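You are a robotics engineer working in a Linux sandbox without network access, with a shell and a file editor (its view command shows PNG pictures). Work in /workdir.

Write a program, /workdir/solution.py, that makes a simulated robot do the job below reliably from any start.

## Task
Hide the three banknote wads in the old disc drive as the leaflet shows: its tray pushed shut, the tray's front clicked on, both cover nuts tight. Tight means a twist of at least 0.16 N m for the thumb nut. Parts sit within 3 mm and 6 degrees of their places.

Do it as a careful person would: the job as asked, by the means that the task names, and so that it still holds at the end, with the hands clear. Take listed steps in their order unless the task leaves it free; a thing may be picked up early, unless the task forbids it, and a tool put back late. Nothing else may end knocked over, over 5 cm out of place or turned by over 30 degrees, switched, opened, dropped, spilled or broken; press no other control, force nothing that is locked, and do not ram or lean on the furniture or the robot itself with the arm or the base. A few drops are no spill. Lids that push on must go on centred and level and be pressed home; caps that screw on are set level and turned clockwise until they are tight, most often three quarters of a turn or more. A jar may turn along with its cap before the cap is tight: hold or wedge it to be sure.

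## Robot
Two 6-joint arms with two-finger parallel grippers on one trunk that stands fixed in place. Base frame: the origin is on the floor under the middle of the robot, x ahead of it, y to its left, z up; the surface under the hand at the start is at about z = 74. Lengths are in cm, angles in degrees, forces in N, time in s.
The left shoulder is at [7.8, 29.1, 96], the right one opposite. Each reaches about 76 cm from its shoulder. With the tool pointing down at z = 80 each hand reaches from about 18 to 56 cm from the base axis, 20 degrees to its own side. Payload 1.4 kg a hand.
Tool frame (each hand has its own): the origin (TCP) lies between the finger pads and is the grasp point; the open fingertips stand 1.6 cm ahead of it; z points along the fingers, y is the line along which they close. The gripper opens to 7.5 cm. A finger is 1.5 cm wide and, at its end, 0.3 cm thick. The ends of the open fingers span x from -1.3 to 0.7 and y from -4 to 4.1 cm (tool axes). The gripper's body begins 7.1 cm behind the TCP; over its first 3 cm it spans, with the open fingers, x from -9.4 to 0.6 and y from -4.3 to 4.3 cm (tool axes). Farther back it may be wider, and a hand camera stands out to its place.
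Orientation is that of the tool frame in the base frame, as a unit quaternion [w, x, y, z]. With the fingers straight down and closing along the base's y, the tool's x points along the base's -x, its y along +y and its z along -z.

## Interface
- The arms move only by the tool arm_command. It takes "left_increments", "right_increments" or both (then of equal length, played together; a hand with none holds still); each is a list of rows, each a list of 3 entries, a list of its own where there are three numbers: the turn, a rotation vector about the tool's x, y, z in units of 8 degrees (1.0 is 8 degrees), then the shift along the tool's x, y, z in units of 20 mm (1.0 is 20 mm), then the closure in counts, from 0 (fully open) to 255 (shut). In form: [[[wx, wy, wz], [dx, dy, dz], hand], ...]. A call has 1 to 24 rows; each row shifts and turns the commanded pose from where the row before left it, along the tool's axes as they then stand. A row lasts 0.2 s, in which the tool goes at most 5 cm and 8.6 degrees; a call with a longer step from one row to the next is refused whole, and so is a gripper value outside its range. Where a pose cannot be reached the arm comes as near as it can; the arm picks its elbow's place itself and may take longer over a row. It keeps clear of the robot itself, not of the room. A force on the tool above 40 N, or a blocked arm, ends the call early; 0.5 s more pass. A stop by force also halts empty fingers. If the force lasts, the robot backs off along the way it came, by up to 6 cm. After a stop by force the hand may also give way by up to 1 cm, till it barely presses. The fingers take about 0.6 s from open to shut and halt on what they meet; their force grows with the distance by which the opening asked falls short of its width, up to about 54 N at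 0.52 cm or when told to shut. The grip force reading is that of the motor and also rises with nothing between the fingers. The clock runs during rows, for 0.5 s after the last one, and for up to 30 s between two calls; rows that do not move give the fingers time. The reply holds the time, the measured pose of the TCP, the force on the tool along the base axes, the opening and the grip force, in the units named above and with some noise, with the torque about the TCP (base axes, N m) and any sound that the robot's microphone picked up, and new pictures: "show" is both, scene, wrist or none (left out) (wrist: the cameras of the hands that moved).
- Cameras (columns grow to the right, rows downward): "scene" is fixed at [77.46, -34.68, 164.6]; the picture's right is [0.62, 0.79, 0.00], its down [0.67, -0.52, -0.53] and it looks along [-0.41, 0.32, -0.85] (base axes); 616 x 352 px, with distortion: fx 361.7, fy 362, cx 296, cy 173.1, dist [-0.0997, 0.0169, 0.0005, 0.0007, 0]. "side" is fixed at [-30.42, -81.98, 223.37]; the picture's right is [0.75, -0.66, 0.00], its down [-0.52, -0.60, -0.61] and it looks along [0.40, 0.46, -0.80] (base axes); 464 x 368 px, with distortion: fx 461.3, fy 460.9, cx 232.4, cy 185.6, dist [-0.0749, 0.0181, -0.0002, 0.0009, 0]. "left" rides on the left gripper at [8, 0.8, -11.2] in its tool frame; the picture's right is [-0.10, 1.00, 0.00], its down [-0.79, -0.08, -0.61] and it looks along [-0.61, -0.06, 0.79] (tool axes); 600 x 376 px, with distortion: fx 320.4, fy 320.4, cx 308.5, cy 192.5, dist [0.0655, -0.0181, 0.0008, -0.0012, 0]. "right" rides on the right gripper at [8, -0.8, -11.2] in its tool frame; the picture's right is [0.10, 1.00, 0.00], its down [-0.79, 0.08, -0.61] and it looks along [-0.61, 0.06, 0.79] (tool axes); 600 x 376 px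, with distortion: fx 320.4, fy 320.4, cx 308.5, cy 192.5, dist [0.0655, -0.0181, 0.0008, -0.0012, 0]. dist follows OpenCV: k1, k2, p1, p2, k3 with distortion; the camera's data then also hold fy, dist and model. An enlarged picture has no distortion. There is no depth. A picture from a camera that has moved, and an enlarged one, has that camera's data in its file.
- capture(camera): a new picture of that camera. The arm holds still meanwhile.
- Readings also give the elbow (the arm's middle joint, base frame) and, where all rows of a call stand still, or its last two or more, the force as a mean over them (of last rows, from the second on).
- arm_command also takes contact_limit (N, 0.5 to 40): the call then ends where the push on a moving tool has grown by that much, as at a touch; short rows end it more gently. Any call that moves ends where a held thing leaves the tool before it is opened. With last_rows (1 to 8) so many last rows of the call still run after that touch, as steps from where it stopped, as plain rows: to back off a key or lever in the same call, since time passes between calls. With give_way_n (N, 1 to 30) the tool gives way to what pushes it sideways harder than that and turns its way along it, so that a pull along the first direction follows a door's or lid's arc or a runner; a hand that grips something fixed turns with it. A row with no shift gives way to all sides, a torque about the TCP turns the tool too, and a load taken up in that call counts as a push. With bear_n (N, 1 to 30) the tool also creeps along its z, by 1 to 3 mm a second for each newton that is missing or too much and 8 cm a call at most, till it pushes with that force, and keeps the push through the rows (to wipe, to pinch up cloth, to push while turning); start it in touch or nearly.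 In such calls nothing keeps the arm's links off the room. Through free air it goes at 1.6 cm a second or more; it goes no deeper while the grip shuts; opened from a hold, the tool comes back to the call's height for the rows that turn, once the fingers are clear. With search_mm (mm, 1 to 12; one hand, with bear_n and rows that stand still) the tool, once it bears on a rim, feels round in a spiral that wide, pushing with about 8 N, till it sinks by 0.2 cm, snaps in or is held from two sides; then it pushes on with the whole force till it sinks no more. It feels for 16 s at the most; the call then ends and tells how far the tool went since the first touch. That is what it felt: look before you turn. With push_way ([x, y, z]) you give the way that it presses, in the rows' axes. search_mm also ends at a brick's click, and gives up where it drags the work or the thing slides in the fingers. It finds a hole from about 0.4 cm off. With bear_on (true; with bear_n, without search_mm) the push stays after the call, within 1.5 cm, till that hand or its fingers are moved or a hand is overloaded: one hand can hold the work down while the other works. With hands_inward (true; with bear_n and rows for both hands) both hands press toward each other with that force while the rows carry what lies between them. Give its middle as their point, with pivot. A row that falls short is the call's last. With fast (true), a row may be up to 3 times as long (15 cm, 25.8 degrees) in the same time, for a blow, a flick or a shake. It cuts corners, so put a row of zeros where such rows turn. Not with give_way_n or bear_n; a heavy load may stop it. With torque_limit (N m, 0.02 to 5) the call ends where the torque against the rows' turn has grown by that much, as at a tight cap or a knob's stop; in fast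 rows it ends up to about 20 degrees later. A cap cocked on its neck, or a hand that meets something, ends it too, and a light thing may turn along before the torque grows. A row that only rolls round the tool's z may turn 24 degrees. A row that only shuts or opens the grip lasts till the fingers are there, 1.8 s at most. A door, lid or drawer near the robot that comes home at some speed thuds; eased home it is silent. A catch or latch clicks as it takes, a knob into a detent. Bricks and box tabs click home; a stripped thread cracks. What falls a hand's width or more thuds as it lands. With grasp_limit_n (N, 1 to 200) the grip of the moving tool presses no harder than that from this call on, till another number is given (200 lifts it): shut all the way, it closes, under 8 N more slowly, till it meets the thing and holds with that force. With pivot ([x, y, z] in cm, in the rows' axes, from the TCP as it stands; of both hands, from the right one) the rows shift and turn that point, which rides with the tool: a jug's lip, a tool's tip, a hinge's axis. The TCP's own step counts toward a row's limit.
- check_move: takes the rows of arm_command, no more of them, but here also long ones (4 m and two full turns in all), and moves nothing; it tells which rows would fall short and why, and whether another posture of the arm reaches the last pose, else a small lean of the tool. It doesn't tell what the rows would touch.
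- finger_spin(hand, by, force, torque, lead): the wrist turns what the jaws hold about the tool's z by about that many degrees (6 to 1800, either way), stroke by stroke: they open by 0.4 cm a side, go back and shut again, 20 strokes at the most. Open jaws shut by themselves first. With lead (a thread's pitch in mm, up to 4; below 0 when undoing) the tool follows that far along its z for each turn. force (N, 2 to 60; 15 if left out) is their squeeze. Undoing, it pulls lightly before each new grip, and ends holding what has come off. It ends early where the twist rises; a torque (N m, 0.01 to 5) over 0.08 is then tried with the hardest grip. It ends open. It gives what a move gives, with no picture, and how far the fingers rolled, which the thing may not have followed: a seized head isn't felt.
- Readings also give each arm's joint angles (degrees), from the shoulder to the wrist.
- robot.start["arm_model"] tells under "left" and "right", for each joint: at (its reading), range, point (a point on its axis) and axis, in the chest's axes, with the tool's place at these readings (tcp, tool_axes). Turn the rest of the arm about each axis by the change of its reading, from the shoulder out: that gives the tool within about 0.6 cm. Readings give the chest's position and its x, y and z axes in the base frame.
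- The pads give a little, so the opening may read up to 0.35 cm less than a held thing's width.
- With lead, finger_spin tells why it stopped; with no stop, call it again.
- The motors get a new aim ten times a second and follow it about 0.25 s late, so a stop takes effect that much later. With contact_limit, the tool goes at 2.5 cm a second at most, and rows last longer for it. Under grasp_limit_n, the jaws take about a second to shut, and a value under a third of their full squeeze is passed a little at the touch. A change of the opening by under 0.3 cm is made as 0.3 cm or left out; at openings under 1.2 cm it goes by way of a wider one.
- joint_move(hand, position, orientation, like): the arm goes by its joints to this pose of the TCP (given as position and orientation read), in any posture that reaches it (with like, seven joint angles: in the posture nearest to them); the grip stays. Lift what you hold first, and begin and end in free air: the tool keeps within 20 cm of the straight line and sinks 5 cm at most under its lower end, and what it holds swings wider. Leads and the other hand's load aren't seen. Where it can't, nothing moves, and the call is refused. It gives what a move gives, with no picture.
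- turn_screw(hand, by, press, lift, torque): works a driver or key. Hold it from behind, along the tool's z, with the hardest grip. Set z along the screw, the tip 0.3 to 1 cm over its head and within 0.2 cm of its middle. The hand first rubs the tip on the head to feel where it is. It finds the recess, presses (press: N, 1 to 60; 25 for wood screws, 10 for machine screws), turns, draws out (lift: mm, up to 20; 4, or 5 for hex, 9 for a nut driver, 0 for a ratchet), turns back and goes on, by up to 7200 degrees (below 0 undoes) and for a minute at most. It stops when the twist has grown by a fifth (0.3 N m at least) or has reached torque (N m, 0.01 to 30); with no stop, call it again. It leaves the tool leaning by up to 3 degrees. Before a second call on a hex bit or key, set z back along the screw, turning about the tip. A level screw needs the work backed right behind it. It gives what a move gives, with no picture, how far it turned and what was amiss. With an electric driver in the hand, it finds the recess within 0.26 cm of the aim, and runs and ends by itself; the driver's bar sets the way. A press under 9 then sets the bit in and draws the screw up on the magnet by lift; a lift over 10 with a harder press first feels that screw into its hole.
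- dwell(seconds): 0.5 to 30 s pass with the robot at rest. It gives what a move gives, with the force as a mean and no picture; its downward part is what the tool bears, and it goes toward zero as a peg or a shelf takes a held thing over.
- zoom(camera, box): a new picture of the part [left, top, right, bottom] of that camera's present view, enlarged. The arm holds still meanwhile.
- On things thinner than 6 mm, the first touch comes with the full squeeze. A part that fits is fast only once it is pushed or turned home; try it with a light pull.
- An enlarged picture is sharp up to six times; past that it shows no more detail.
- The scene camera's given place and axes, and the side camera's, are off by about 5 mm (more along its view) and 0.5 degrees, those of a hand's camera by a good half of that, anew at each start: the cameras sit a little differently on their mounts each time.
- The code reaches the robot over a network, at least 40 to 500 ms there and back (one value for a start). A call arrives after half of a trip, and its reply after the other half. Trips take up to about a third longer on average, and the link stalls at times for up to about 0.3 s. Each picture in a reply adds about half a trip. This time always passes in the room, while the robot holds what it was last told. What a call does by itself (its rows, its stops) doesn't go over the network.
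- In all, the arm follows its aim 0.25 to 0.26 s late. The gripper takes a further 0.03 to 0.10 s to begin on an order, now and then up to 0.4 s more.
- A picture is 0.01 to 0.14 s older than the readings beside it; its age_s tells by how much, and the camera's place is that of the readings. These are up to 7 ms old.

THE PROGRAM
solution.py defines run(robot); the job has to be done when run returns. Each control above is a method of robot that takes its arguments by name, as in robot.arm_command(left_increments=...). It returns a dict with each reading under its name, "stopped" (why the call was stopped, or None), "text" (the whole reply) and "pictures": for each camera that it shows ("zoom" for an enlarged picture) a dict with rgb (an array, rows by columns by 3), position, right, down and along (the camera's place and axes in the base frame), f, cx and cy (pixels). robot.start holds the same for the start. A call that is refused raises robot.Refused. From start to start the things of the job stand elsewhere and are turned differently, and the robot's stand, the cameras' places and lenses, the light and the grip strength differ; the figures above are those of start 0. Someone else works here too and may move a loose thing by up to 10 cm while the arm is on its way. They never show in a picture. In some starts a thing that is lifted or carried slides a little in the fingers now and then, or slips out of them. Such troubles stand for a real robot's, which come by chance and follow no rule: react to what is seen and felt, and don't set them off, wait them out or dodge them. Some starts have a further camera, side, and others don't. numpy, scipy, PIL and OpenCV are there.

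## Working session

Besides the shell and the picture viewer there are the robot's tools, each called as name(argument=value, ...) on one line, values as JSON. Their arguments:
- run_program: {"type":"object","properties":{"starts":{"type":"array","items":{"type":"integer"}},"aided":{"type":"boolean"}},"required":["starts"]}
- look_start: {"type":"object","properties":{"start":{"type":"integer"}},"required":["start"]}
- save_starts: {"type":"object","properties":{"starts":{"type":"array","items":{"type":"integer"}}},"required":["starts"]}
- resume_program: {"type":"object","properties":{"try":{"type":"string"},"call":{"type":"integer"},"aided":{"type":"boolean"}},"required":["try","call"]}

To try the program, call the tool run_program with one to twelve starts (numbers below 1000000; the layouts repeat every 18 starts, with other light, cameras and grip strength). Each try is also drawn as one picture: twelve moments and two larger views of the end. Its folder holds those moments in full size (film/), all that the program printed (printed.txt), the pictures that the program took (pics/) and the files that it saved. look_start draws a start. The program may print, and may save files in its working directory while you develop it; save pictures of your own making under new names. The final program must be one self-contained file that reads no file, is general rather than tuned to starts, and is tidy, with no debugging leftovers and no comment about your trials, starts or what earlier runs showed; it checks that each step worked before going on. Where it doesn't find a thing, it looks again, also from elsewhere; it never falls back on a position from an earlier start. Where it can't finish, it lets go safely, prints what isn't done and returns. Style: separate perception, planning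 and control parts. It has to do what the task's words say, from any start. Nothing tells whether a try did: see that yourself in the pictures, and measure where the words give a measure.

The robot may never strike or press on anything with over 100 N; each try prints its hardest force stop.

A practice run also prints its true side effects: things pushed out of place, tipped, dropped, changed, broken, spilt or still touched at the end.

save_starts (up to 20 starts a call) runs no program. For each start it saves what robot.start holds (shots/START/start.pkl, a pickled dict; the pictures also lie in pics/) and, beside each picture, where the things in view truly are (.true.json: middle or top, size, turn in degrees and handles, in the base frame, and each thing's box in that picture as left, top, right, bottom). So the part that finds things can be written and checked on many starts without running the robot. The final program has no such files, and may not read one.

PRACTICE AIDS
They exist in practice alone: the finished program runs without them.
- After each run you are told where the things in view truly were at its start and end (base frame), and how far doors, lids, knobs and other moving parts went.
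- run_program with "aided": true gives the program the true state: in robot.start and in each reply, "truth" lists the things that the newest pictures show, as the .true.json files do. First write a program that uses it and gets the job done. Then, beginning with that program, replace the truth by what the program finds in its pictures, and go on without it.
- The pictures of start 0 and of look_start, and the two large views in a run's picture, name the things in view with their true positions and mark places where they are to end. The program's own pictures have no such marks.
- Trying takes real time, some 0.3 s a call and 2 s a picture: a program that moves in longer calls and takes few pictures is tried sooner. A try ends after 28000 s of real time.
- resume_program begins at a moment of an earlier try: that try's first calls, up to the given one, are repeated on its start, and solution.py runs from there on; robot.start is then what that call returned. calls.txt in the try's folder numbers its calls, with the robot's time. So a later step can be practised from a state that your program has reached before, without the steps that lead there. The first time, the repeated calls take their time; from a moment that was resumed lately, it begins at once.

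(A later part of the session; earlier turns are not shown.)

```bash
cd /workdir && cat src/h_arm.py src/g_plan.py
```

```text
# ======================================================================================================================
# Control
# ======================================================================================================================

class Mishap(Exception):
    """Something went otherwise than planned; the step is taken up again from what is then seen."""


class Arm:
    """Moves one arm along joint paths and knows where its tool truly is.

    Each joint's aim leads by the joint's friction, and by a bias that is learnt in free air and takes up a load.
    """

    PLAY = np.array([0.36, 0.85, 0.6, 0.37, 0.42, 0.38])
    ONSET = np.array([0.18, 0.05, 0.19, 0.22, 0.13, 0.15])
    EFFORT = np.array([0.24, 0.1, 0.24, 0.09, 0.07, 0.03])
    WEIGHTS = np.array([1, 1, 0.6, 0.14, 0.14, 0.2])
    STIFFNESS = np.radians([80, 80, 80, 40, 10, 10])

    def __init__(self, robot, name, world):
        start = robot.start
        chest = pose(start["chest position"], np.transpose(start["chest axes"]))
        self.robot, self.name = robot, name
        self.kinematics = Kinematics(start["arm_model"][name], chest)
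        self.filter = PoseFilter(self.kinematics, inverse(world))
        self.snapped, self.barred = False, []
        self._read(start)
        self.aim, self.bias, self.closure = self.joints, np.zeros(6), 0

    def _read(self, reply):
        w, *vector = reply[self.name + "_orientation"]
        self.read_pose = pose(reply[self.name + "_position"], Rotation.from_quat([*vector, w]).as_matrix())
        self.joints = self.kinematics.solve(self.read_pose)
        self.opening, self.reply = reply[self.name + "_opening"], reply
        self.snapped |= "snap" in str(reply.get("heard"))

    @property
    def lean(self):
        return np.clip((self.aim - self.bias - self.joints) / self.PLAY, -1, 1)

    @property
    def tool(self):
        return self.filter.tool(self.joints, self.lean)

    def jacobian(self, point=(0, 0, 0)):
        """The motion of a point of the tool, along the world's axes, for one degree of each joint."""
        return adjoint(pose(R=self.tool[:3, :3]) @ pose(-np.array(point))) @ self.kinematics.jacobian(self.joints)

    def send(self, aims, pace=1.0, **options):
        """Commands these joint aims one after the other."""
        poses = [self.kinematics.forward(self.aim)]
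        for aim in np.clip(aims, *(self.kinematics.limits + (0.7, -0.7)).T):
            twist = twist_between(poses[-1], self.kinematics.forward(aim))
            count = int(max(np.linalg.norm(twist[:3]) / 3.5, np.linalg.norm(twist[3:]) / 7) / pace) + 1
            poses += list(self.kinematics.forward(np.linspace(self.aim, aim, count + 1)[1:]))
            self.aim = aim
        twists = [twist_between(a, b) for a, b in zip(poses, poses[1:])]
        rows = [[list(twist[3:] / 8), list(twist[:3] / 2), self.closure] for twist in twists]
        for first in range(0, len(rows), 24):
            self._read(self.robot.arm_command(**{self.name + "_increments": rows[first:first + 24]}, **options))
            fell_short = "out of reach" in self.reply["text"]
            if fell_short:
                self.barred.append(self.joints)
            if fell_short or self.reply["stopped"]:
                self.aim, self.bias = self.joints, np.zeros(6)
                raise Mishap(self.reply["stopped"] or "the arm fell short")

    def lead(self, step):
        """How far ahead of a joint its aim must lie for it to make this step."""
        return self.bias + self.PLAY * np.tanh(step / self.ONSET)

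    def _adapt(self, wanted):
        self.bias = np.clip(self.bias + 0.25 * np.clip(wanted - self.joints, -1, 1), -2, 2)

    def follow(self, tools, pace=1.0, free=True, **options):
        """Goes through these tool poses; free tells that nothing is touched at their end."""
        postures = self.filter.joints(np.array(tools))
        aims, drift = [], 0.0
        for step, posture in zip(np.diff(np.vstack([self.joints, postures]), axis=0), postures):
            drift = 0.5 * drift + step
            aims.append(posture + self.lead(drift))
        self.send(aims, pace, **options)
        if free:
            self._adapt(postures[-1])

    def glide(self, target, pace=1.0):
        self.follow(line(self.tool, target, 1.5 * pace), pace)

    def nudge(self, offset, wrench=np.zeros(6)):
        """A small move along the world's axes with a force (N) and a torque (N m). Returns the posture meant."""
        J = self.jacobian()
        weighted = J * self.WEIGHTS[:, None]
        effort = self.EFFORT * np.exp(-np.linalg.norm(offset * self.WEIGHTS) / 0.4)
        step = np.linalg.solve(weighted.T @ weighted + np.diag(effort ** 2 + 1e-6), weighted.T @ (offset * self.WEIGHTS))
        torques = self.jacobian(PAD_MIDDLE).T @ np.r_[np.degrees(wrench[:3]) / 100, wrench[3:]]
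        wanted = self.joints + step
        self.send([wanted + self.lead(step) + torques / self.STIFFNESS])
        return wanted

    @staticmethod
    def aside(offset, radius):
        """How far an offset moves the rim of a thing with this radius sideways."""
        return np.hypot(np.hypot(*offset[:2]), radius * np.radians(offset[5]))

    def settle(self, target, within=0.06, radius=3.0, tries=10):
        """Brings the tool to a nearby pose, as closely as it can in so many tries."""
        if np.linalg.norm(offset_between(self.tool, target)[:2]) > 2:
            self.glide(target, 0.5)
        bias = self.bias
        for count in range(11):
            offset = offset_between(self.tool, target)
            upright = abs(offset[2]) + radius * np.radians(np.hypot(*offset[3:5]))
            if self.aside(offset, radius) < within and upright < 2.2 * within:
                return
            if count >= tries and np.linalg.norm(offset[:3]) < 0.45:
                return
            if np.linalg.norm(offset[:2]) > 2.5:
                break
            offset[2] = max(offset[2], 0.7 * offset[2] - 0.15)
            self._adapt(self.nudge(offset))
        self.bias = bias
        self.relax()
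        raise Mishap("the hand does not get where it should be")

    def lower(self, target, radius, within=0.08):
        """Sinks toward target in short steps, each only while over it, till it is there or blocked.

        Returns the height that is left.
        """
        stalls, side_push = 0, np.zeros(6)
        for count in range(24):
            offset = offset_between(self.tool, target)
            if offset[2] > -0.03 or stalls >= 5:
                break
            over = self.aside(offset, radius) < within * 1.04 ** count
            if stalls:
                side_push[:2] = np.clip(0.7 * side_push[:2] + 6 * offset[:2], -3, 3)
            offset[2] = max(offset[2] - 0.05, -0.3 if over or stalls else -0.02)
            height = self.tool[2, 3]
            self.nudge(offset, side_push * (stalls > 0))
            if self.tool[2, 3] < height - 0.08:
                stalls = 0
            elif offset[2] < -0.05:
                stalls += 1
        return self.tool[2, 3] - target[2, 3]

    def push(self, target, way, most, stride=0.5):
        """Pushes toward target along a way, harder while nothing yields, up to most newtons or a snap.

        Returns the distance that is left.
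        """
        force, way, snapped = 0.0, np.array(way, float), self.snapped
        for _ in range(80):
            offset = offset_between(self.tool, target)
            left = offset[:3] @ way
            if left < 0.03 or force > most or self.snapped != snapped:
                break
            step = min(left, stride)
            offset[:3] -= way * (left - step)
            self.nudge(offset, np.r_[way * force, 0, 0, 0])
            gone = left - offset_between(self.tool, target)[:3] @ way
            force = max(0.0, force + (1.0 + 0.12 * force) * np.clip(1 - gone / step, -1, 1))
        return left

    def bear(self, target, sink, press, torque=0.0):
        """Steps toward target in all but height, sinking a little, pressing down and twisting clockwise."""
        offset = offset_between(self.tool, target)
        offset[2] = -sink
        self.nudge(offset, np.array([0, 0, -press, 0, 0, -torque]))

    def is_tied(self):
        """Whether what the hand holds stays down under a light pull."""
        start = self.tool
        for pull in (0, 1.5, 2.5, 3):
            self.bear(start, -0.13, -pull)
            if self.tool[2, 3] > start[2, 3] + 0.35:
                return False
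        return True

    def turn_against(self, tools, torque):
        """Goes through these tool poses till the twist against them has grown by torque. Returns whether it did."""
        try:
            self.follow(tools, free=False, torque_limit=torque)
        except Mishap:
            return True
        return self.twist_about(apply(self.tool, PAD_MIDDLE)) > torque + 0.1

    def wring(self, point, enough):
        """Twists clockwise about the vertical through point, harder and harder. Returns the twist that is withstood."""
        start, angle, twists = self.tool, 0.0, [0.0, 0.0]
        for torque in np.minimum(np.arange(0.25, 0.8, 0.03), 0.55):
            self.bear(flat_pose(*point, angle - 1) @ pose(-point) @ start, 0.02, 2, torque)
            angle = offset_between(start, self.tool)[5]
            twists.append(self.twist_about(point))
            if np.mean(twists[-3:]) > enough or angle < -45:
                break
        return np.mean(twists[-3:])

    def twist_about(self, point):
        """The torque on the tool about the vertical through this point."""
        force, torque = (np.array(self.reply[self.name + kind]) for kind in ("_contact_force", "_wrist_torque"))
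        return torque[2] + np.cross(self.tool[:3, 3] - point, self.filter.base[:3, :3] @ force)[2] / 100

    def relax(self):
        self.send([self.joints + self.bias])

    def open(self, opening):
        self.closure = int(np.clip(round(255 * (1 - opening / WIDEST)), 0, 255))
        self.send([self.aim])

    def shut(self, squeeze):
        self.closure = 255
        self.send([self.aim], grasp_limit_n=squeeze)

    def picture(self):
        """A picture from the hand's camera, with fresh readings. The joints' leads are eased so that none slips later."""
        self.send([self.aim - 0.5 * self.lean * self.PLAY], show="wrist")
        return self.reply["pictures"][self.name]

# ======================================================================================================================
# Planning
# ======================================================================================================================

COMFORT = np.array([10, 10, 35, 8, 10, 12, 8])
PITCHES, COVER_PITCHES = np.arange(-10, 51, 5), np.arange(-20, 36, 5)
FIRST_TURN, TIGHT = -48, 0.16


def front_holds(rest, places):
    """Holds from above on the tray front as it lies in this way, at these places along it."""
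    width, _, height = np.ptp(apply(rest, FRONT.corners), axis=0)
    return [(inverse(rest) @ flat_pose(0, y, height - 0.76, yaw), width) for y in places for yaw in (90, 270)]


def make_parts():
    """The loose parts in the leaflet's order."""
    def holds(height, widths, step=90):
        return [(flat_pose(0, 0, height, yaw), widths[yaw // 90 % len(widths)]) for yaw in range(0, 360, step)]

    on_stand = (pose((0, 0, 0.6)),)
    on_handle = [(flat_pose(0, y, 1.6, yaw), 1.82) for y in (0, -2.6, 2.6) for yaw in (90, 270)]
    return [*(Part("thick wad", THICK_WAD, pose((0, y, 0.26)), holds(0.2, (5.08, 6.48)), 15, [(0, 0, 2.2), (0, 0, 0.85)])
              for y in POCKETS),
            Part("circuit card", CARD, pose((0, -0.6, 1.5)), holds(0.35, (2.8,), 30), 25,
                 [(0, 0.3, 2.8), (0, 0.25, 1.0), (0, 0, 0.95)], on_stand),
            Part("slim wad", SLIM_WAD, pose((0, TRAY_MIDDLE, 3.05)), holds(0.12, (5.08, 6.48)), 15,
                 [(0, 0, 2.0), (0, 0, 0.6)], on_stand),
            Part("tray front", FRONT, flat_pose(0, -10.66, 3.44, -90), front_holds(UPRIGHT, (0,)), 25,
                 [(0, -0.4, 2.3), (0, -0.25, 0.8), (0, 0, 0.75)], (UPRIGHT, FACE_UP, FACE_DOWN, UPSIDE_DOWN), 360),
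            Part("cover", COVER, pose((0, 0.12, 3.0)), on_handle, 50, [(-6, 0, 3.2), (0, 0, 3.0), (0, 0, 1.5)], symmetry=360),
            *(Part("thumb nut", NUT, pose((x, y, 4.4)), holds(0.35, (2.3,), 30), 60, [(0, 0, 2.2), (0, 0, 1.25)], symmetry=0)
              for x, y in STUDS)]


def pitched(pitch):
    """The tool leaning by pitch toward +x, with the pads' middle over the origin and its lowest point at height 0."""
    R = turn(y=-pitch) @ DOWN
    lowest = (finger_points(0, 1, FINGER_SECTIONS[:1, 0]) @ R.T)[:, 2].min()
    return pose((-(R @ PAD_MIDDLE)[0], 0, -lowest), R)


def strain(arm, tools):
    """A cost for each tool pose that grows toward the arm's limits, the trunk, the other arm and barred postures."""
    shape, tools = np.shape(tools)[:-2], np.reshape(tools, (-1, 4, 4))
    joints = arm.filter.joints(tools)
    room = np.c_[arm.kinematics.room(joints), 3 * room_from_trunk(arm.kinematics.forward(joints))]
    cost = (np.maximum(0, 1 - room / COMFORT) ** 2).sum(-1) * 4 + np.where(room.min(-1) < 2, np.inf, 0)
    cost += sum(5 * np.exp(-((joints - posture) ** 2).sum(-1) / 25 ** 2) for posture in arm.barred)
    across = -np.sign(arm.kinematics.points[0, 1]) * apply(inverse(arm.filter.base), tools[:, :3, 3])[:, 1]
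    return (cost + (np.maximum(0, across - 8) / 6) ** 2).reshape(shape)


class Grasp:
    """A way for one arm to hold a part: the tool's pose in the part and the width between the pads."""

    def __init__(self, arm, frame, width, pitch):
        self.arm, self.frame, self.width, self.pitch = arm, frame, width, pitch
        self.tool = frame @ pitched(pitch)
        self.cost = (pitch / 28) ** 2 + 0.3 * (width > 6) + 0.3 * abs(frame[1, 3])
        self.wide, self.loose = min(WIDEST, width + 1.5), min(WIDEST, width + 0.8)

    def fits(self, opening):
        return abs(opening + 0.1 - self.width) < 0.4

    def is_free(self, scene, part, place, opening):
        """Whether the gripper has room with the part at this place; its tips may come near the floor."""
        points = apply(place @ self.tool, gripper_points(opening))
        low = points[:, 2] < points[:, 2].min() + 0.7
        return scene.clearance(points[low], part) > -0.05 and scene.clearance(points[~low], part) > 0.25

    def gets_round(self, scene, part, place):
        """Whether the fingers have room to go round the part at this place, if need be opened less wide."""
        if not self.is_free(scene, part, place, self.wide):
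            self.wide = self.loose
        return self.is_free(scene, part, place, self.wide)


class Planner:
    """Chooses grasps, resting places, viewpoints and routes."""

    def __init__(self, arms, scene):
        self.arms, self.scene = arms, scene

    def grasps(self, holds, pitches=PITCHES):
        return [Grasp(arm, frame, width, pitch) for arm in self.arms for frame, width in holds for pitch in pitches]

    def grasps_on(self, part):
        return self.grasps(part.holds, COVER_PITCHES if part.shape is COVER else PITCHES)

    def costs(self, grasps, places):
        """What each grasp costs with the part at each of these places."""
        costs = np.tile([grasp.cost for grasp in grasps], (len(places), 1))
        for arm in self.arms:
            own = [k for k, grasp in enumerate(grasps) if grasp.arm is arm]
            tools = np.array(places)[:, None] @ np.array([grasps[k].tool for k in own]).reshape(-1, 4, 4)
            costs[:, own] += strain(arm, tools) + np.where(np.isinf(strain(arm, raised(tools, 6))), np.inf, 0)
        return costs

    def leg(self, part, grasps, start, ends, lift=0.0, twist=0.0, onward=0.0):
        """The cheapest way to carry a part from start to one of ends in one grasp: cost, grasp and end.

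        The fingers let go lift above the end, after a twist about the vertical. A held part needs no start.
        onward is what each end costs afterwards.
        """
        stations = [ends, np.array(ends) @ flat_pose(0, 0, 0, twist)] + [[start]] * (start is not None)
        costs = sum(self.costs(grasps, places) for places in stations) / 2 + np.reshape(onward, (-1, 1))
        for end, k in zip(*np.unravel_index(np.argsort(costs, axis=None), costs.shape)):
            grasp = grasps[k]
            if np.isinf(costs[end, k]):
                break
            if ((start is None or grasp.gets_round(self.scene, part, start))
                    and grasp.is_free(self.scene, part, raised(ends[end], lift), grasp.loose)):
                return costs[end, k], grasp, ends[end]
        return np.inf, None, None

    def bare_places(self, part, yaws, margin=2.0):
        """Places on the board where the part could lie with room round it."""
        cells = grid(np.arange(-30.0, 30), np.arange(-55.0, 55))
        bare = (abs(self.scene.surface(cells, part)) < 0.05).reshape(60, 110)
        half = abs(part.shape.corners).max(0)
        footprint = grid(*(np.linspace(-r, r, int(2 * r) + 2) for r in half[:2] + margin), [0])
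        places = []
        for x, y, yaw in grid(np.arange(-15.0, 9, 2), np.arange(-39.0, 34, 2), yaws):
            row, column = np.round(apply(flat_pose(x + 30, y + 55, 0, yaw), footprint)[:, :2]).astype(int).T
            if bare[row.clip(0, 59), column.clip(0, 109)].all():
                places.append(flat_pose(x, y, 0, yaw))
        return places

    def transfer(self, part):
        """The next carry toward a part's goal: a grasp, and the goal or a place on the board to change the grasp."""
        grasps, goals = self.grasps_on(part), part.goals(yaw_of(part.pose))
        ending = self.ending(part)
        cost, grasp, place = self.leg(part, grasps, part.pose, goals, *ending)
        if cost > 3:
            rest = pose((0, 0, -part.shape.corners[:, 2].min()))
            stops = [stop @ rest for stop in self.bare_places(part, range(0, 360, 30) if part.symmetry else (0,))]
            there = self.costs(grasps, stops) / 2 if stops else np.zeros((0, len(grasps)))
            totals = 2 + ((there + self.costs(grasps, [part.pose]) / 2).min(1)
                          + (there + self.costs(grasps, goals).min(0)).min(1))
            for k in np.argsort(totals)[:8]:
                if totals[k] < cost:
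                    first, second = self.leg(part, grasps, part.pose, [stops[k]]), self.leg(part, grasps, stops[k], goals, *ending)
                    if first[1] is not None and second[0] + 1 < cost:
                        return first[1], stops[k], False
        return grasp, place, True

    def goal_in_hand(self, part):
        """The goal that a held part can be taken to in its present grasp, or None."""
        if tilt_of(part.grasp.frame) > 45:
            return None
        goals = part.goals(yaw_of(part.holder.tool @ part.pose))
        return self.leg(part, [part.grasp], None, goals, *self.ending(part))[2]

    def place_aside(self, part):
        """A place on the board where a held part can be laid down."""
        rest = pose(R=part.rest_at(inverse(part.grasp.frame))[:3, :3])
        rest = raised(rest, -apply(rest, part.shape.corners)[:, 2].min())
        places = [place @ rest for place in self.bare_places(part, range(0, 360, 30))]
        if not places:
            return None
        grasps = self.grasps_on(part)
        onward = (self.costs(grasps, places) / 2 + self.costs(grasps, part.goals()).min(0)).min(1)
        return self.leg(part, [part.grasp], None, places, onward=np.minimum(onward, 8))[2]

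    @staticmethod
    def ending(part):
        return 0.4 * (part.shape is FRONT), FIRST_TURN * (part.shape is NUT)

    def poke(self, places, headings):
        """The best way to touch these places, one after the other, with shut fingers."""
        grasps = self.grasps([(flat_pose(0, 0, 0, heading), 0.0) for heading in headings])
        return grasps[self.costs(grasps, places).sum(0).argmin()]

    def turn_over(self, front):
        """How to give the lying front a quarter turn: two hands' grasps, and its place in the air as it changes hands.

        Where it lies too awkwardly for that, only a grasp to lay it elsewhere is returned.
        """
        def costs(grasps):
            tools = in_base[:, None] @ np.array([grasp.tool for grasp in grasps])
            outward = -tools[..., 1, 2] * [np.sign(grasp.arm.kinematics.points[0, 1]) for grasp in grasps]
            return np.where((outward > 0.35) & (tools[..., 2, 2] < -0.45), self.costs(grasps, places), np.inf)

        rest, pitches = front.rest_at(front.pose), np.arange(-10, 31, 10)
        gives = [grasp for grasp in self.grasps(front_holds(rest, (-5.3, 5.3)), pitches)
                 if grasp.gets_round(self.scene, front, front.pose)]
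        takes = self.grasps(front_holds(FACE_UP if rest is UPSIDE_DOWN else UPRIGHT, (0,)), pitches)
        in_base = np.array([flat_pose(x, y, 87, yaw) @ pose(R=turn(y=tilt) @ rest[:3, :3]) for x, y, yaw, tilt
                            in grid((28, 34, 40), (-6, 0, 6), np.arange(0, 360, 15), (-52, -38, 38, 52))])
        places = self.arms[0].filter.base @ in_base
        if gives:
            totals = (costs(gives) + self.costs(gives, [front.pose]))[:, :, None] + costs(takes)[:, None]
            for row, k, m in zip(*np.unravel_index(np.argsort(totals, axis=None)[:3000], totals.shape)):
                if np.isfinite(totals[row, k, m]) and self.can_meet((gives[k], takes[m]), places[row]):
                    return gives[k], takes[m], places[row]
        grasps = self.grasps(front_holds(rest, (0, -2.7, 2.7, -5.3, 5.3)))
        return self.leg(front, grasps, front.pose, [raised(front.pose, 5)])[1], None, None

    def can_meet(self, grasps, place):
        """Whether two hands have room to come at a part in this place, and to draw back from it."""
        first, second = (apply(place @ grasp.tool, gripper_points(grasp.wide + 1)) for grasp in grasps)
        return (grasps[0].arm is not grasps[1].arm and np.linalg.norm(first[:, None] - second, axis=2).min() > 2
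                and all(strain(grasp.arm, place @ grasp.tool @ pose((0, 0, -10))) < 4 for grasp in grasps)
                and self.scene.clearance(np.vstack([first, second])) > 1.9)

    def stroke(self, nut):
        """A grasp on a nut that stands on its stud, the heading to start from and how far to turn in one go."""
        grasps, headings = self.grasps(nut.holds[:1]), np.arange(180, -181, -10)
        places = [nut.goal @ flat_pose(0, 0, 0, heading) for heading in headings]
        costs = self.costs(grasps, places)
        for row, k in zip(*np.nonzero(np.isfinite(costs))):
            if not grasps[k].is_free(self.scene, nut, places[row], grasps[k].wide):
                costs[row, k] = np.inf
        cost, first, count, k = min((costs[first:first + count + 1, k].max() + 20 / count, first, count, k)
                                    for first in range(len(headings) - 3) for k in range(len(grasps))
                                    for count in range(3, min(16, len(headings) - first)))
        return (grasps[k], headings[first], 10 * count) if np.isfinite(cost) else (None, None, None)

    def viewpoint(self, points, eye, arms=None):
        """An arm and a tool pose with its camera at eye, from which these points are seen clear of the fingers."""
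        angles = grid(np.arange(-165, 180, 15), np.arange(-20, 51, 7), (-24, -12, 0, 12, 24))
        tools = np.array([pose(eye, turn(z=yaw) @ turn(y=-pitch) @ turn(x=roll) @ DOWN) @ pose(-CAMERA_PLACE)
                          for yaw, pitch, roll in angles])
        x, y, z = np.moveaxis((np.array(points) - eye) @ tools[:, :3, :3], -1, 0)
        ahead, aside = np.degrees(np.arctan2(-x, z)), np.degrees(np.arctan2(y, np.hypot(x, z)))
        hidden = (np.maximum(0, abs(ahead - 21) - 9) / 3) ** 2 + (np.maximum(0, abs(aside) - 28) / 4) ** 2
        costs = hidden.mean(1) + ((angles[:, 1:] / 35) ** 2).sum(1)
        options = [(cost, arm, tool) for arm in arms or self.arms for cost, tool in zip(costs + strain(arm, tools), tools)]
        for cost, arm, tool in sorted(options, key=lambda option: option[0]):
            if cost < 15 and self.scene.clearance(apply(tool, gripper_points(WIDEST))) > 1.5:
                return arm, tool
        return None, None

    def route(self, arm, target, load=None):
        """Tool poses to target that keep the gripper and its load above all that stands between."""
        points = gripper_points(arm.opening)
        if load is not None:
            points = np.vstack([points, load.body().corners()])
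        start = arm.tool
        sweep = np.vstack([apply(tool, points)[:, :2] for tool in (start, target)])
        height = max(body.corners()[:, 2].max() for body in self.scene.near(sweep, 4, load) + [Body(BOARD)]) + 1.5

        def clear(tool):
            return raised(tool, max(0.0, height - apply(tool, points)[:, 2].min()))

        for _ in range(5):
            first, last = arm.filter.joints(np.array([clear(start), clear(target)]))
            across = [clear(arm.filter.tool(joints)) for joints in np.linspace(first, last, int(abs(last - first).max() / 4) + 2)]
            if room_from_trunk(arm.kinematics.forward(arm.filter.joints(np.array(across)))).min() > 0.6:
                break
            height += 2.5
        return line(start, across[0]) + across[1:] + line(across[-1], target)
```

```bash
cd /workdir && cat src/d_track.py src/e_filter.py
```

```text
# ======================================================================================================================
# Perception
# ======================================================================================================================

class Body:
    """A shape with a pose, in the world or (when held) in the hand. With a spread, a fit may move it."""

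    def __init__(self, shape, place=None, spread=None, held=False):
        self.shape, self.spread, self.held = shape, spread, held
        self.pose = np.eye(4) if place is None else place
        self.match, self.seen, self.doubt = 0.0, 0.0, spread

    @property
    def evidence(self):
        return (self.match - 0.45) * self.seen

    def corners(self):
        return apply(self.pose, self.shape.corners)

    def edges(self, view, scene):
        """The outline points that the view should show, with the colour step expected across each."""
        to_camera = view.to_camera(self)
        points, strides, outs = self.shape.outline(inverse(to_camera)[:3, 3])
        local = apply(to_camera, points)
        shown = (local[:, 2] > 3) & view.shows(view.pixels(local))
        local, points, strides, outs = local[shown], points[shown], strides[shown], outs[shown]
        rays = unit(local)
        across = unit(np.cross(rays, strides @ to_camera[:3, :3].T))
        across *= np.sign((across * (outs @ to_camera[:3, :3].T)).sum(1, keepdims=True))
        probes = [rays + across * offset / view.focal[0] for offset in (-0.064, -1.3, 1.3)]
        depth, colour = view.cast(scene, unit(np.vstack(probes)), self)
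        on_edge, inside, outside = colour.reshape(3, -1, 3)
        contrast = (outside - inside) / (outside + inside + 30)
        keep = abs(depth[:len(rays)] + view.FAVOUR - np.linalg.norm(local, axis=1)) < 0.12
        keep &= (np.linalg.norm(contrast, axis=1) > 0.13) & (abs(on_edge - inside).sum(1) < 1)
        grey = contrast.mean(1, keepdims=True)
        hue = np.linalg.norm(contrast - grey, axis=1, keepdims=True)
        coloured = hue > 0.7 * abs(grey)
        contrast = unit(np.stack([contrast - 0.85 * grey * coloured, contrast - grey * (~coloured & (hue > 0.13))], 1))
        if self.shape is NUT:
            contrast[np.isfinite(view.cast([self], unit(probes[2]))[0])] = unit(np.outer(SIDES[::-1], np.ones(3)))
        return Edges(self, points[keep], strides[keep], outs[keep], contrast[keep])


class Fingers(Body):
    """The two dark fingers, as the camera of their own hand sees them."""

    def __init__(self, opening, spread):
        super().__init__(None, None, spread, held=True)
        self.opening = opening

    def edges(self, view, scene):
        points, strides, outs = [], [], []
        for side in SIDES:
            outline = (FINGER_OUTLINE + (0, self.opening / 2, 0)) * (1, side, 1)
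            for start, end in zip(outline, outline[1:]):
                count = max(1, int(np.linalg.norm(end - start) / 0.2))
                for share in (np.arange(count) + 0.5) / count:
                    points.append(start + (end - start) * share)
                    strides.append((end - start) / count * 2)
                    outs.append(side * unit(np.cross(points[-1] - view.mount[:3, 3], end - start)))
        return Edges(self, np.array(points), np.array(strides), np.array(outs), unit(np.ones((len(points), 2, 3))))


class View:
    """One picture, freed of distortion, and the pose of what carries the camera."""

    FAVOUR = 0.15

    def __init__(self, picture, carrier, mount=None):
        self.focal = np.array([picture["f"], picture.get("fy", picture["f"])])
        self.centre = np.array([picture["cx"], picture["cy"]])
        self.rgb = picture["rgb"].astype(np.float32)
        self.usable = np.ones(self.rgb.shape[:2], np.uint8)
        if picture.get("dist") is not None:
            lens = np.array([[self.focal[0], 0, self.centre[0]], [0, self.focal[1], self.centre[1]], [0, 0, 1]])
            source = cv2.initUndistortRectifyMap(lens, np.array(picture["dist"]), None, lens,
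                                                 self.usable.shape[::-1], cv2.CV_32FC1)
            self.rgb = cv2.remap(self.rgb, *source, cv2.INTER_CUBIC, borderMode=cv2.BORDER_REPLICATE)
            self.usable = cv2.erode(cv2.remap(self.usable, *source, cv2.INTER_NEAREST), np.ones((5, 5)))
        self.smooth = cv2.GaussianBlur(np.maximum(self.rgb, 0), (0, 0), 0.7)
        self.carrier, self.mount = carrier, np.eye(4) if mount is None else mount
        self.doubt, self.maps, self.smaller = None, None, {}

    @property
    def camera(self):
        return self.carrier @ self.mount

    def reduced(self, factor):
        """The same view with fewer pixels."""
        if factor <= 1:
            return self
        if factor not in self.smaller:
            height, width = np.array(self.usable.shape) // factor
            rgb, usable = (cv2.resize(image[:height * factor, :width * factor], (width, height),
                                      interpolation=cv2.INTER_AREA) for image in (self.rgb, self.usable))
            (f, fy), (cx, cy) = self.focal / factor, (self.centre + 0.5) / factor - 0.5
            self.smaller[factor] = View({"rgb": rgb, "f": f, "fy": fy, "cx": cx, "cy": cy}, self.carrier, self.mount)
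            self.smaller[factor].usable = usable
        self.smaller[factor].carrier = self.carrier
        return self.smaller[factor]

    def pixels(self, local):
        return np.clip(local[..., :2] / np.maximum(local[..., 2:], 1e-3), -3, 3) * self.focal + self.centre

    def to_camera(self, body):
        return inverse(self.mount if body.held else self.camera) @ body.pose

    def sample(self, pixels):
        return cv2.remap(self.smooth, pixels.astype(np.float32), None, cv2.INTER_LINEAR)

    def shows(self, pixels):
        column, row = np.round(pixels[..., 0]).astype(int), np.round(pixels[..., 1]).astype(int)
        height, width = self.usable.shape
        inside = (column > 1) & (column < width - 2) & (row > 1) & (row < height - 2)
        return inside & (self.usable[row * inside, column * inside] > 0)

    def share_shown(self, body):
        return self.shows(self.pixels(apply(self.to_camera(body), body.shape.points))).mean()

    def hide(self, local, margin):
        """Marks the hull of these points (camera axes) as not usable."""
        local = local[local[:, 2] > 0.3]
        if len(local) > 2:
            hull = cv2.convexHull(np.round(self.pixels(local)).astype(np.int32))
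            cv2.fillConvexPoly(self.usable, hull, 0)
            cv2.polylines(self.usable, [hull], True, 0, max(1, int(2 * margin * self.focal[0] / 320)))

    def hide_fingers(self, to_camera, opening, margin):
        for side, k in itertools.product(SIDES, range(len(FINGER_SECTIONS) - 1)):
            self.hide(apply(to_camera, finger_points(opening, side, FINGER_SECTIONS[k:k + 2, 0])), margin)

    def hide_gripper(self, opening):
        self.hide_fingers(inverse(self.mount), opening, 2.5)
        self.hide(apply(inverse(self.mount), grid((-9.4, 0.6), (-9, 9), (-5.8, -12))), 2.5)

    def hide_other_hand(self, tool, opening):
        self.hide_fingers(inverse(self.camera) @ tool, opening, 8)
        self.hide(apply(inverse(self.camera) @ tool, grid(np.linspace(-9.4, 0.6, 5), (-5, 0, 5), np.linspace(-6, -30, 7))), 8)

    def cast(self, bodies, rays, favoured=None):
        """Depth and colour along each ray. A favoured body shows even where it has sunk a little into another."""
        depth, colour = np.full(len(rays), np.inf), np.tile(np.array(TABLE, float), (len(rays), 1))
        for body in bodies:
            back = inverse(self.to_camera(body))
            distance, found = body.shape.cast(back[:3, 3], rays @ back[:3, :3].T)
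            distance = distance - self.FAVOUR * (body is favoured)
            nearer = distance < depth
            depth[nearer], colour[nearer] = distance[nearer], found[nearer]
        return depth, colour

    def colours(self, body, points, scene):
        """The colours at these points of a body, and which of the points can be seen."""
        local = apply(self.to_camera(body), points)
        pixels = self.pixels(local)
        free = self.cast(scene, unit(local))[0] > np.linalg.norm(local, axis=1) - 0.15
        return self.sample(pixels[None])[0], self.shows(pixels) & free

    def scan(self, edges, shifts):
        """How well the edges fit, at a coarse scale, after each of these shifts (camera axes)."""
        self.maps = self.maps or EdgeMaps(self)
        total, weights = np.zeros(len(shifts), np.float32), 5.0
        for e in edges:
            _, normals, weight = e.in_picture(self)
            for k, point in enumerate(apply(self.to_camera(e.body), e.points)):
                total += self.maps.strength(self.pixels(point + shifts), normals[k], e.contrast[k, 0]) * weight[k]
            weights += weight.sum()
        return total / weights


class EdgeMaps:
    """For each direction and colour step, how strong an edge lies near each place of a view."""

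    CELL, UNSEEN = 3, 0.08

    def __init__(self, view):
        self.usable, self.maps = view.usable > 0, {}
        level = cv2.blur(view.smooth, (7, 7)) + 15
        self.slopes = [cv2.Sobel(view.smooth, cv2.CV_32F, *way) / 4 / level for way in ((1, 0), (0, 1))]

    def strength(self, pixels, normal, contrast):
        key = (round(np.arctan2(normal[1], normal[0]) * 8 / np.pi) % 16, *np.round(contrast * 2.2))
        if key not in self.maps:
            gx, gy = (cv2.transform(slope, np.float32([unit(np.array(key[1:]))])) for slope in self.slopes)
            c, s = np.float32([np.cos(key[0] * np.pi / 8), np.sin(key[0] * np.pi / 8)])
            strength = np.maximum(gx * c + gy * s - 1.5 * abs(gy * c - gx * s) - 0.03, 0)
            strength = np.where(self.usable, strength / (strength + 0.12), np.float32(self.UNSEEN))
            strength = cv2.blur(cv2.dilate(strength, np.ones((self.CELL, self.CELL))), (self.CELL, self.CELL))
            self.maps[key] = np.pad(strength[1::self.CELL, 1::self.CELL], 1, constant_values=self.UNSEEN)
        coarse = self.maps[key]
        cells = np.clip((pixels + 0.5) / self.CELL + 1, 0, np.subtract(coarse.shape[::-1], 1)).astype(int)
        return coarse[cells[:, 1], cells[:, 0]]


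class Edges:
    """Outline points of a body, each with the stride to the next, the way out and the colour step that way.

    Two steps are given for each, since shade and the gleam of metal may turn the brightness round.
    """

    def __init__(self, body, points, strides, outs, contrast):
        self.body, self.points, self.strides, self.outs, self.contrast = body, points, strides, outs, contrast

    def thinned(self, count):
        keep = slice(None, None, len(self.points) // count + 1)
        return Edges(self.body, self.points[keep], self.strides[keep] * keep.step, self.outs[keep], self.contrast[keep])

    def in_picture(self, view):
        """Pixels, outward normals and weights of the points."""
        to_camera = view.to_camera(self.body)
        pixels = view.pixels(apply(to_camera, self.points))
        along = (view.pixels(apply(to_camera, self.points + self.strides * 0.1)) - pixels) * 10
        normals = unit(along[:, ::-1] * (1, -1))
        out = view.pixels(apply(to_camera, self.points + self.outs * 0.01)) - pixels
        normals *= np.where((out * normals).sum(1, keepdims=True) < 0, -1, 1)
        return pixels, normals, np.minimum(1.0, np.linalg.norm(along, axis=1) / 6)

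    def search(self, view, reach):
        """Finds the edge across each point. Returns the found pixels, the normals and a weight for each."""
        pixels, normals, weights = self.in_picture(view)
        if not len(pixels):
            return pixels, normals, weights
        span = np.arange(-int(2 * reach) - 3, int(2 * reach) + 4)
        line = pixels[:, None] + normals[:, None] * span[:, None]
        sideways = normals[:, None, ::-1] * (1.2, -1.2)
        profile = sum(view.sample(line + sideways * k) for k in (-1, 0, 1)) / 3
        level = cv2.blur(profile, (9, 1), borderType=cv2.BORDER_REPLICATE)[:, 1:-1] + 15
        slope = (profile[:, 2:] - profile[:, :-2]) * view.shows(line)[:, 1:-1, None]
        sharp = (slope @ self.contrast.transpose(0, 2, 1)).max(2)
        strength = (slope / level @ self.contrast.transpose(0, 2, 1)).max(2)[:, 1:-1]
        left, middle, right = sharp[:, :-2], sharp[:, 1:-1], sharp[:, 2:]
        peak = (middle >= left) & (middle > right) & (strength > 0.05) & (middle > 4)
        score = peak * strength / (strength * peak + 0.25) * np.exp(-0.5 * (span[2:-2] / reach) ** 2)
        best = (np.arange(len(pixels)), score.argmax(1))
        offset = span[2:-2][best[1]] + (right - left)[best] / np.maximum(2 * (2 * middle - left - right)[best], 1e-6)
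        found = peak[best] * np.minimum(1.0, strength[best] / 0.2)
        return pixels + normals * (offset * peak[best])[:, None], normals, weights * found


def track(view, bodies, carrier_spread, reaches=(8, 5, 3, 2, 1.5), others=(), expected=None):
    """Fits the camera's carrier and all movable bodies to the edges in a view; others only hide things.

    expected holds the poses that the spreads refer to, carrier first, if the fit is to begin elsewhere.
    """
    scene = [body for body in (*bodies, *others) if body.shape is not None]
    movable = [body for body in bodies if body.spread is not None]
    expected = expected or [view.carrier] + [body.pose for body in movable]
    weights = [np.linalg.inv(s) for s in [carrier_spread] + [body.spread for body in movable]]
    size = 6 * len(expected)
    for number, reach in enumerate(reaches):
        if number % 2 == 0:
            edges = [body.edges(view, scene) for body in bodies]
        found = [e.search(view, reach) for e in edges]
        for softness in (1.0, 0.6, 0.4):
            H, g = np.zeros((size, size)), np.zeros(size)
            for k, now in enumerate([view.carrier] + [body.pose for body in movable]):
                H[6 * k:6 * k + 6, 6 * k:6 * k + 6] = weights[k]
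                g[6 * k:6 * k + 6] = weights[k] @ twist_between(now, expected[k])
            for e, (targets, normals, weight) in zip(edges, found):
                to_camera = view.to_camera(e.body)
                local = apply(to_camera, e.points)
                miss = ((targets - view.pixels(local)) * normals).sum(1)
                pull = normals * view.focal / local[:, 2:]
                pull = np.c_[pull, -(pull * local[:, :2]).sum(1) / local[:, 2]]
                in_camera = np.c_[pull, np.radians(np.cross(local, pull))]
                J = np.zeros((len(miss), size))
                if not e.body.held:
                    J[:, :6] = -in_camera @ adjoint(inverse(view.mount))
                if e.body.spread is not None:
                    k = 6 * movable.index(e.body) + 6
                    J[:, k:k + 6] = in_camera @ adjoint(to_camera)
                weight = weight / (1 + (miss / (reach * softness)) ** 2) ** 2 / (1.0 + 0.4 * reach) ** 2
                H += J.T @ (J * weight[:, None])
                g += J.T @ (miss * weight)
            step = np.linalg.solve(H, g)
            view.carrier = moved(view.carrier, step[:6])
            for k, body in enumerate(movable, 1):
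                body.pose = moved(body.pose, step[6 * k:6 * k + 6])
    doubt = np.linalg.inv(H)
    view.doubt = doubt[:6, :6]
    for k, body in enumerate(movable, 1):
        body.doubt = doubt[6 * k:6 * k + 6, 6 * k:6 * k + 6]
    for e, (targets, normals, weight) in zip(edges, found):
        pixels, _, full = e.in_picture(view)
        close = np.exp(-0.5 * (((targets - pixels) * normals).sum(1) / (0.6 + view.focal[0] / 800)) ** 2)
        e.body.seen = full.sum()
        e.body.match = (weight * close).sum() / (full.sum() + 2)
    return overall_match(bodies)


def overall_match(bodies):
    return sum(body.match * body.seen for body in bodies) / (sum(body.seen for body in bodies) + 5)


def peaks(scores, places, count, apart):
    """Indices of the best scores whose places lie apart from each other."""
    found, scores = [], np.array(scores, float)
    while len(found) < count and scores.max() > 0:
        found.append(scores.argmax())
        scores[np.linalg.norm(places - places[found[-1]], axis=1) < apart] = 0
    return found


def register(view, bodies, carrier_spread, reach, turns, others=(), heights=(-0.6, 0.6), coarse=1, tries=4):
    """Like track, for a camera whose pose is only roughly known: searches over turns and shifts first."""
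    prior, places = view.carrier, [body.pose for body in bodies]
    expected = [prior] + [body.pose for body in bodies if body.spread is not None]
    small = view.reduced(coarse)
    edges = [body.edges(small, [*bodies, *others]) for body in bodies if not body.held]
    points = np.vstack([apply(e.body.pose, e.points) for e in edges])
    if len(points) < 10:
        return 0.0
    middle = np.median(points, axis=0)
    step = 3 * np.linalg.norm(middle - view.camera[:3, 3]) / small.focal[0]
    shifts = grid(steps(reach, step), steps(reach, step), heights)
    guesses = []
    for angle in turns:
        small.carrier = pose(middle, turn(z=angle)) @ pose(-middle) @ prior
        scores = small.scan(edges, -shifts @ small.camera[:3, :3])
        guesses += [(scores[k], shifted(small.carrier, shifts[k])) for k in peaks(scores, shifts[:, :2], 2, 2.5 * step)]

    def fit(on, guess, reaches):
        on.carrier = guess
        for body, place in zip(bodies, places):
            body.pose = place
        return track(on, bodies, carrier_spread, reaches, others, expected), on.carrier

    fits = [fit(small, guess, (7, 5, 3, 2)) for _, guess in sorted(guesses, key=lambda g: -g[0])[:tries]]
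    return fit(view, max(fits, key=lambda f: f[0])[1], (5, 3, 2, 1.5))[0]


def camera_pose(picture):
    axes = np.c_[picture["right"], picture["down"], picture["along"]]
    return pose(picture["position"], Rotation.from_matrix(axes).as_matrix())


def find_mount(picture, mount, opening):
    """The camera's true place on the hand, from where it sees the fingers, and how well they match."""
    view = View(picture, np.eye(4), mount)
    fingers = Fingers(opening, spread(0.5, 0.35))
    shifts = grid(steps(1.1, 0.1), steps(1.1, 0.1), steps(1.4, 0.2))
    scores = view.scan([fingers.edges(view, [])], shifts)
    fits = []
    for k in peaks(scores, shifts, 3, 0.35):
        fingers.pose = pose(mount[:3, :3] @ shifts[k])
        match = track(view, [fingers], spread(1, 1), (5, 3, 2, 1.5), expected=[view.carrier, np.eye(4)])
        fits.append((inverse(fingers.pose) @ mount, match))
    return max(fits, key=lambda f: f[1])


class PoseFilter:
    """Learns from the pictures where a hand truly is, given what its motors read.

    The state holds the base's place in the world, a twist at the tool, and for each joint an offset, a gain,
    a sag under weight, a play, and a leftover that is forgotten as the arm moves on.
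    """

    SPREAD = np.concatenate([(1.2, 1.2, 0.2, 0.1, 0.1, 1.0), (0.08, 0.08, 0.08, 0.25, 0.25, 0.25),
                             (1.5, 2, 2, 2.5, 2.5, 2.5), [0.7] * 6, (0.01, 0.15, 0.25, 0.5, 0.5, 0.5),
                             [0.12] * 6, (0.12, 0.12, 0.15, 0.25, 0.25, 0.25)])
    USUAL = np.array([0.0, 45, 80, 50, 90, 0])
    MEMORY = 40.0
    NOISE = spread(0.015, 0.06)

    def __init__(self, kinematics, base):
        self.kinematics, self.base = kinematics, base
        self.state, self.doubt = np.zeros(len(self.SPREAD)), np.diag(self.SPREAD ** 2)
        self.last = self.USUAL

    def _terms(self, joints, lean):
        kept = np.exp(-np.linalg.norm(joints - self.last, axis=-1, keepdims=True) / self.MEMORY)
        terms = (1.0, (joints - self.USUAL) / 57, self.kinematics.weight_torques(joints), lean, kept)
        return np.stack(np.broadcast_arrays(*terms), -2)

    def _errors(self, joints, lean):
        return (self._terms(joints, lean) * self.state[12:].reshape(-1, 6)).sum(-2)

    def tool(self, joints, lean=0.0):
        """The tool's true pose in the world. lean tells which way each joint last moved."""
        in_base = self.kinematics.forward(joints + self._errors(joints, lean))
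        return moved(self.base, self.state[:6]) @ in_base @ moved(np.eye(4), self.state[6:12])

    def joints(self, tool, lean=0.0):
        """The readings at which the tool truly has this pose."""
        in_base = inverse(moved(self.base, self.state[:6])) @ tool @ inverse(moved(np.eye(4), self.state[6:12]))
        true = self.kinematics.solve(in_base)
        return true - self._errors(true - self._errors(true, lean), lean)

    def expect(self, joints, lean):
        """Moves the filter on to this posture. Returns the tool's pose and its covariance."""
        kept = np.r_[np.ones(len(self.state) - 6), self._terms(joints, lean)[-1]]
        self.state = self.state * kept
        self.doubt = self.doubt * np.outer(kept, kept) + np.diag((1 - kept ** 2) * self.SPREAD ** 2)
        self.last = joints
        true = joints + self._errors(joints, lean)
        J = self.kinematics.jacobian(true)
        self.H = np.hstack([adjoint(inverse(self.kinematics.forward(true))), np.eye(6),
                            *(J * term for term in self._terms(joints, lean))])
        self.expected = self.tool(joints, lean), self.H @ self.doubt @ self.H.T + self.NOISE
        return self.expected

    def follow_board(self, motion, shift, yaw):
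        """Takes in that the world has moved by about this much."""
        self.base = inverse(motion) @ self.base
        self.doubt[:6, :6] += spread((shift, shift, 0), (0, 0, yaw))

    def learn(self, tool, doubt):
        """Takes in the pose and covariance that a picture made of the expected ones."""
        expected, prior = self.expected
        gain = self.doubt @ self.H.T @ np.linalg.inv(prior)
        self.state = self.state + gain @ twist_between(expected, tool)
        self.doubt = self.doubt - gain @ (prior - doubt) @ gain.T
```

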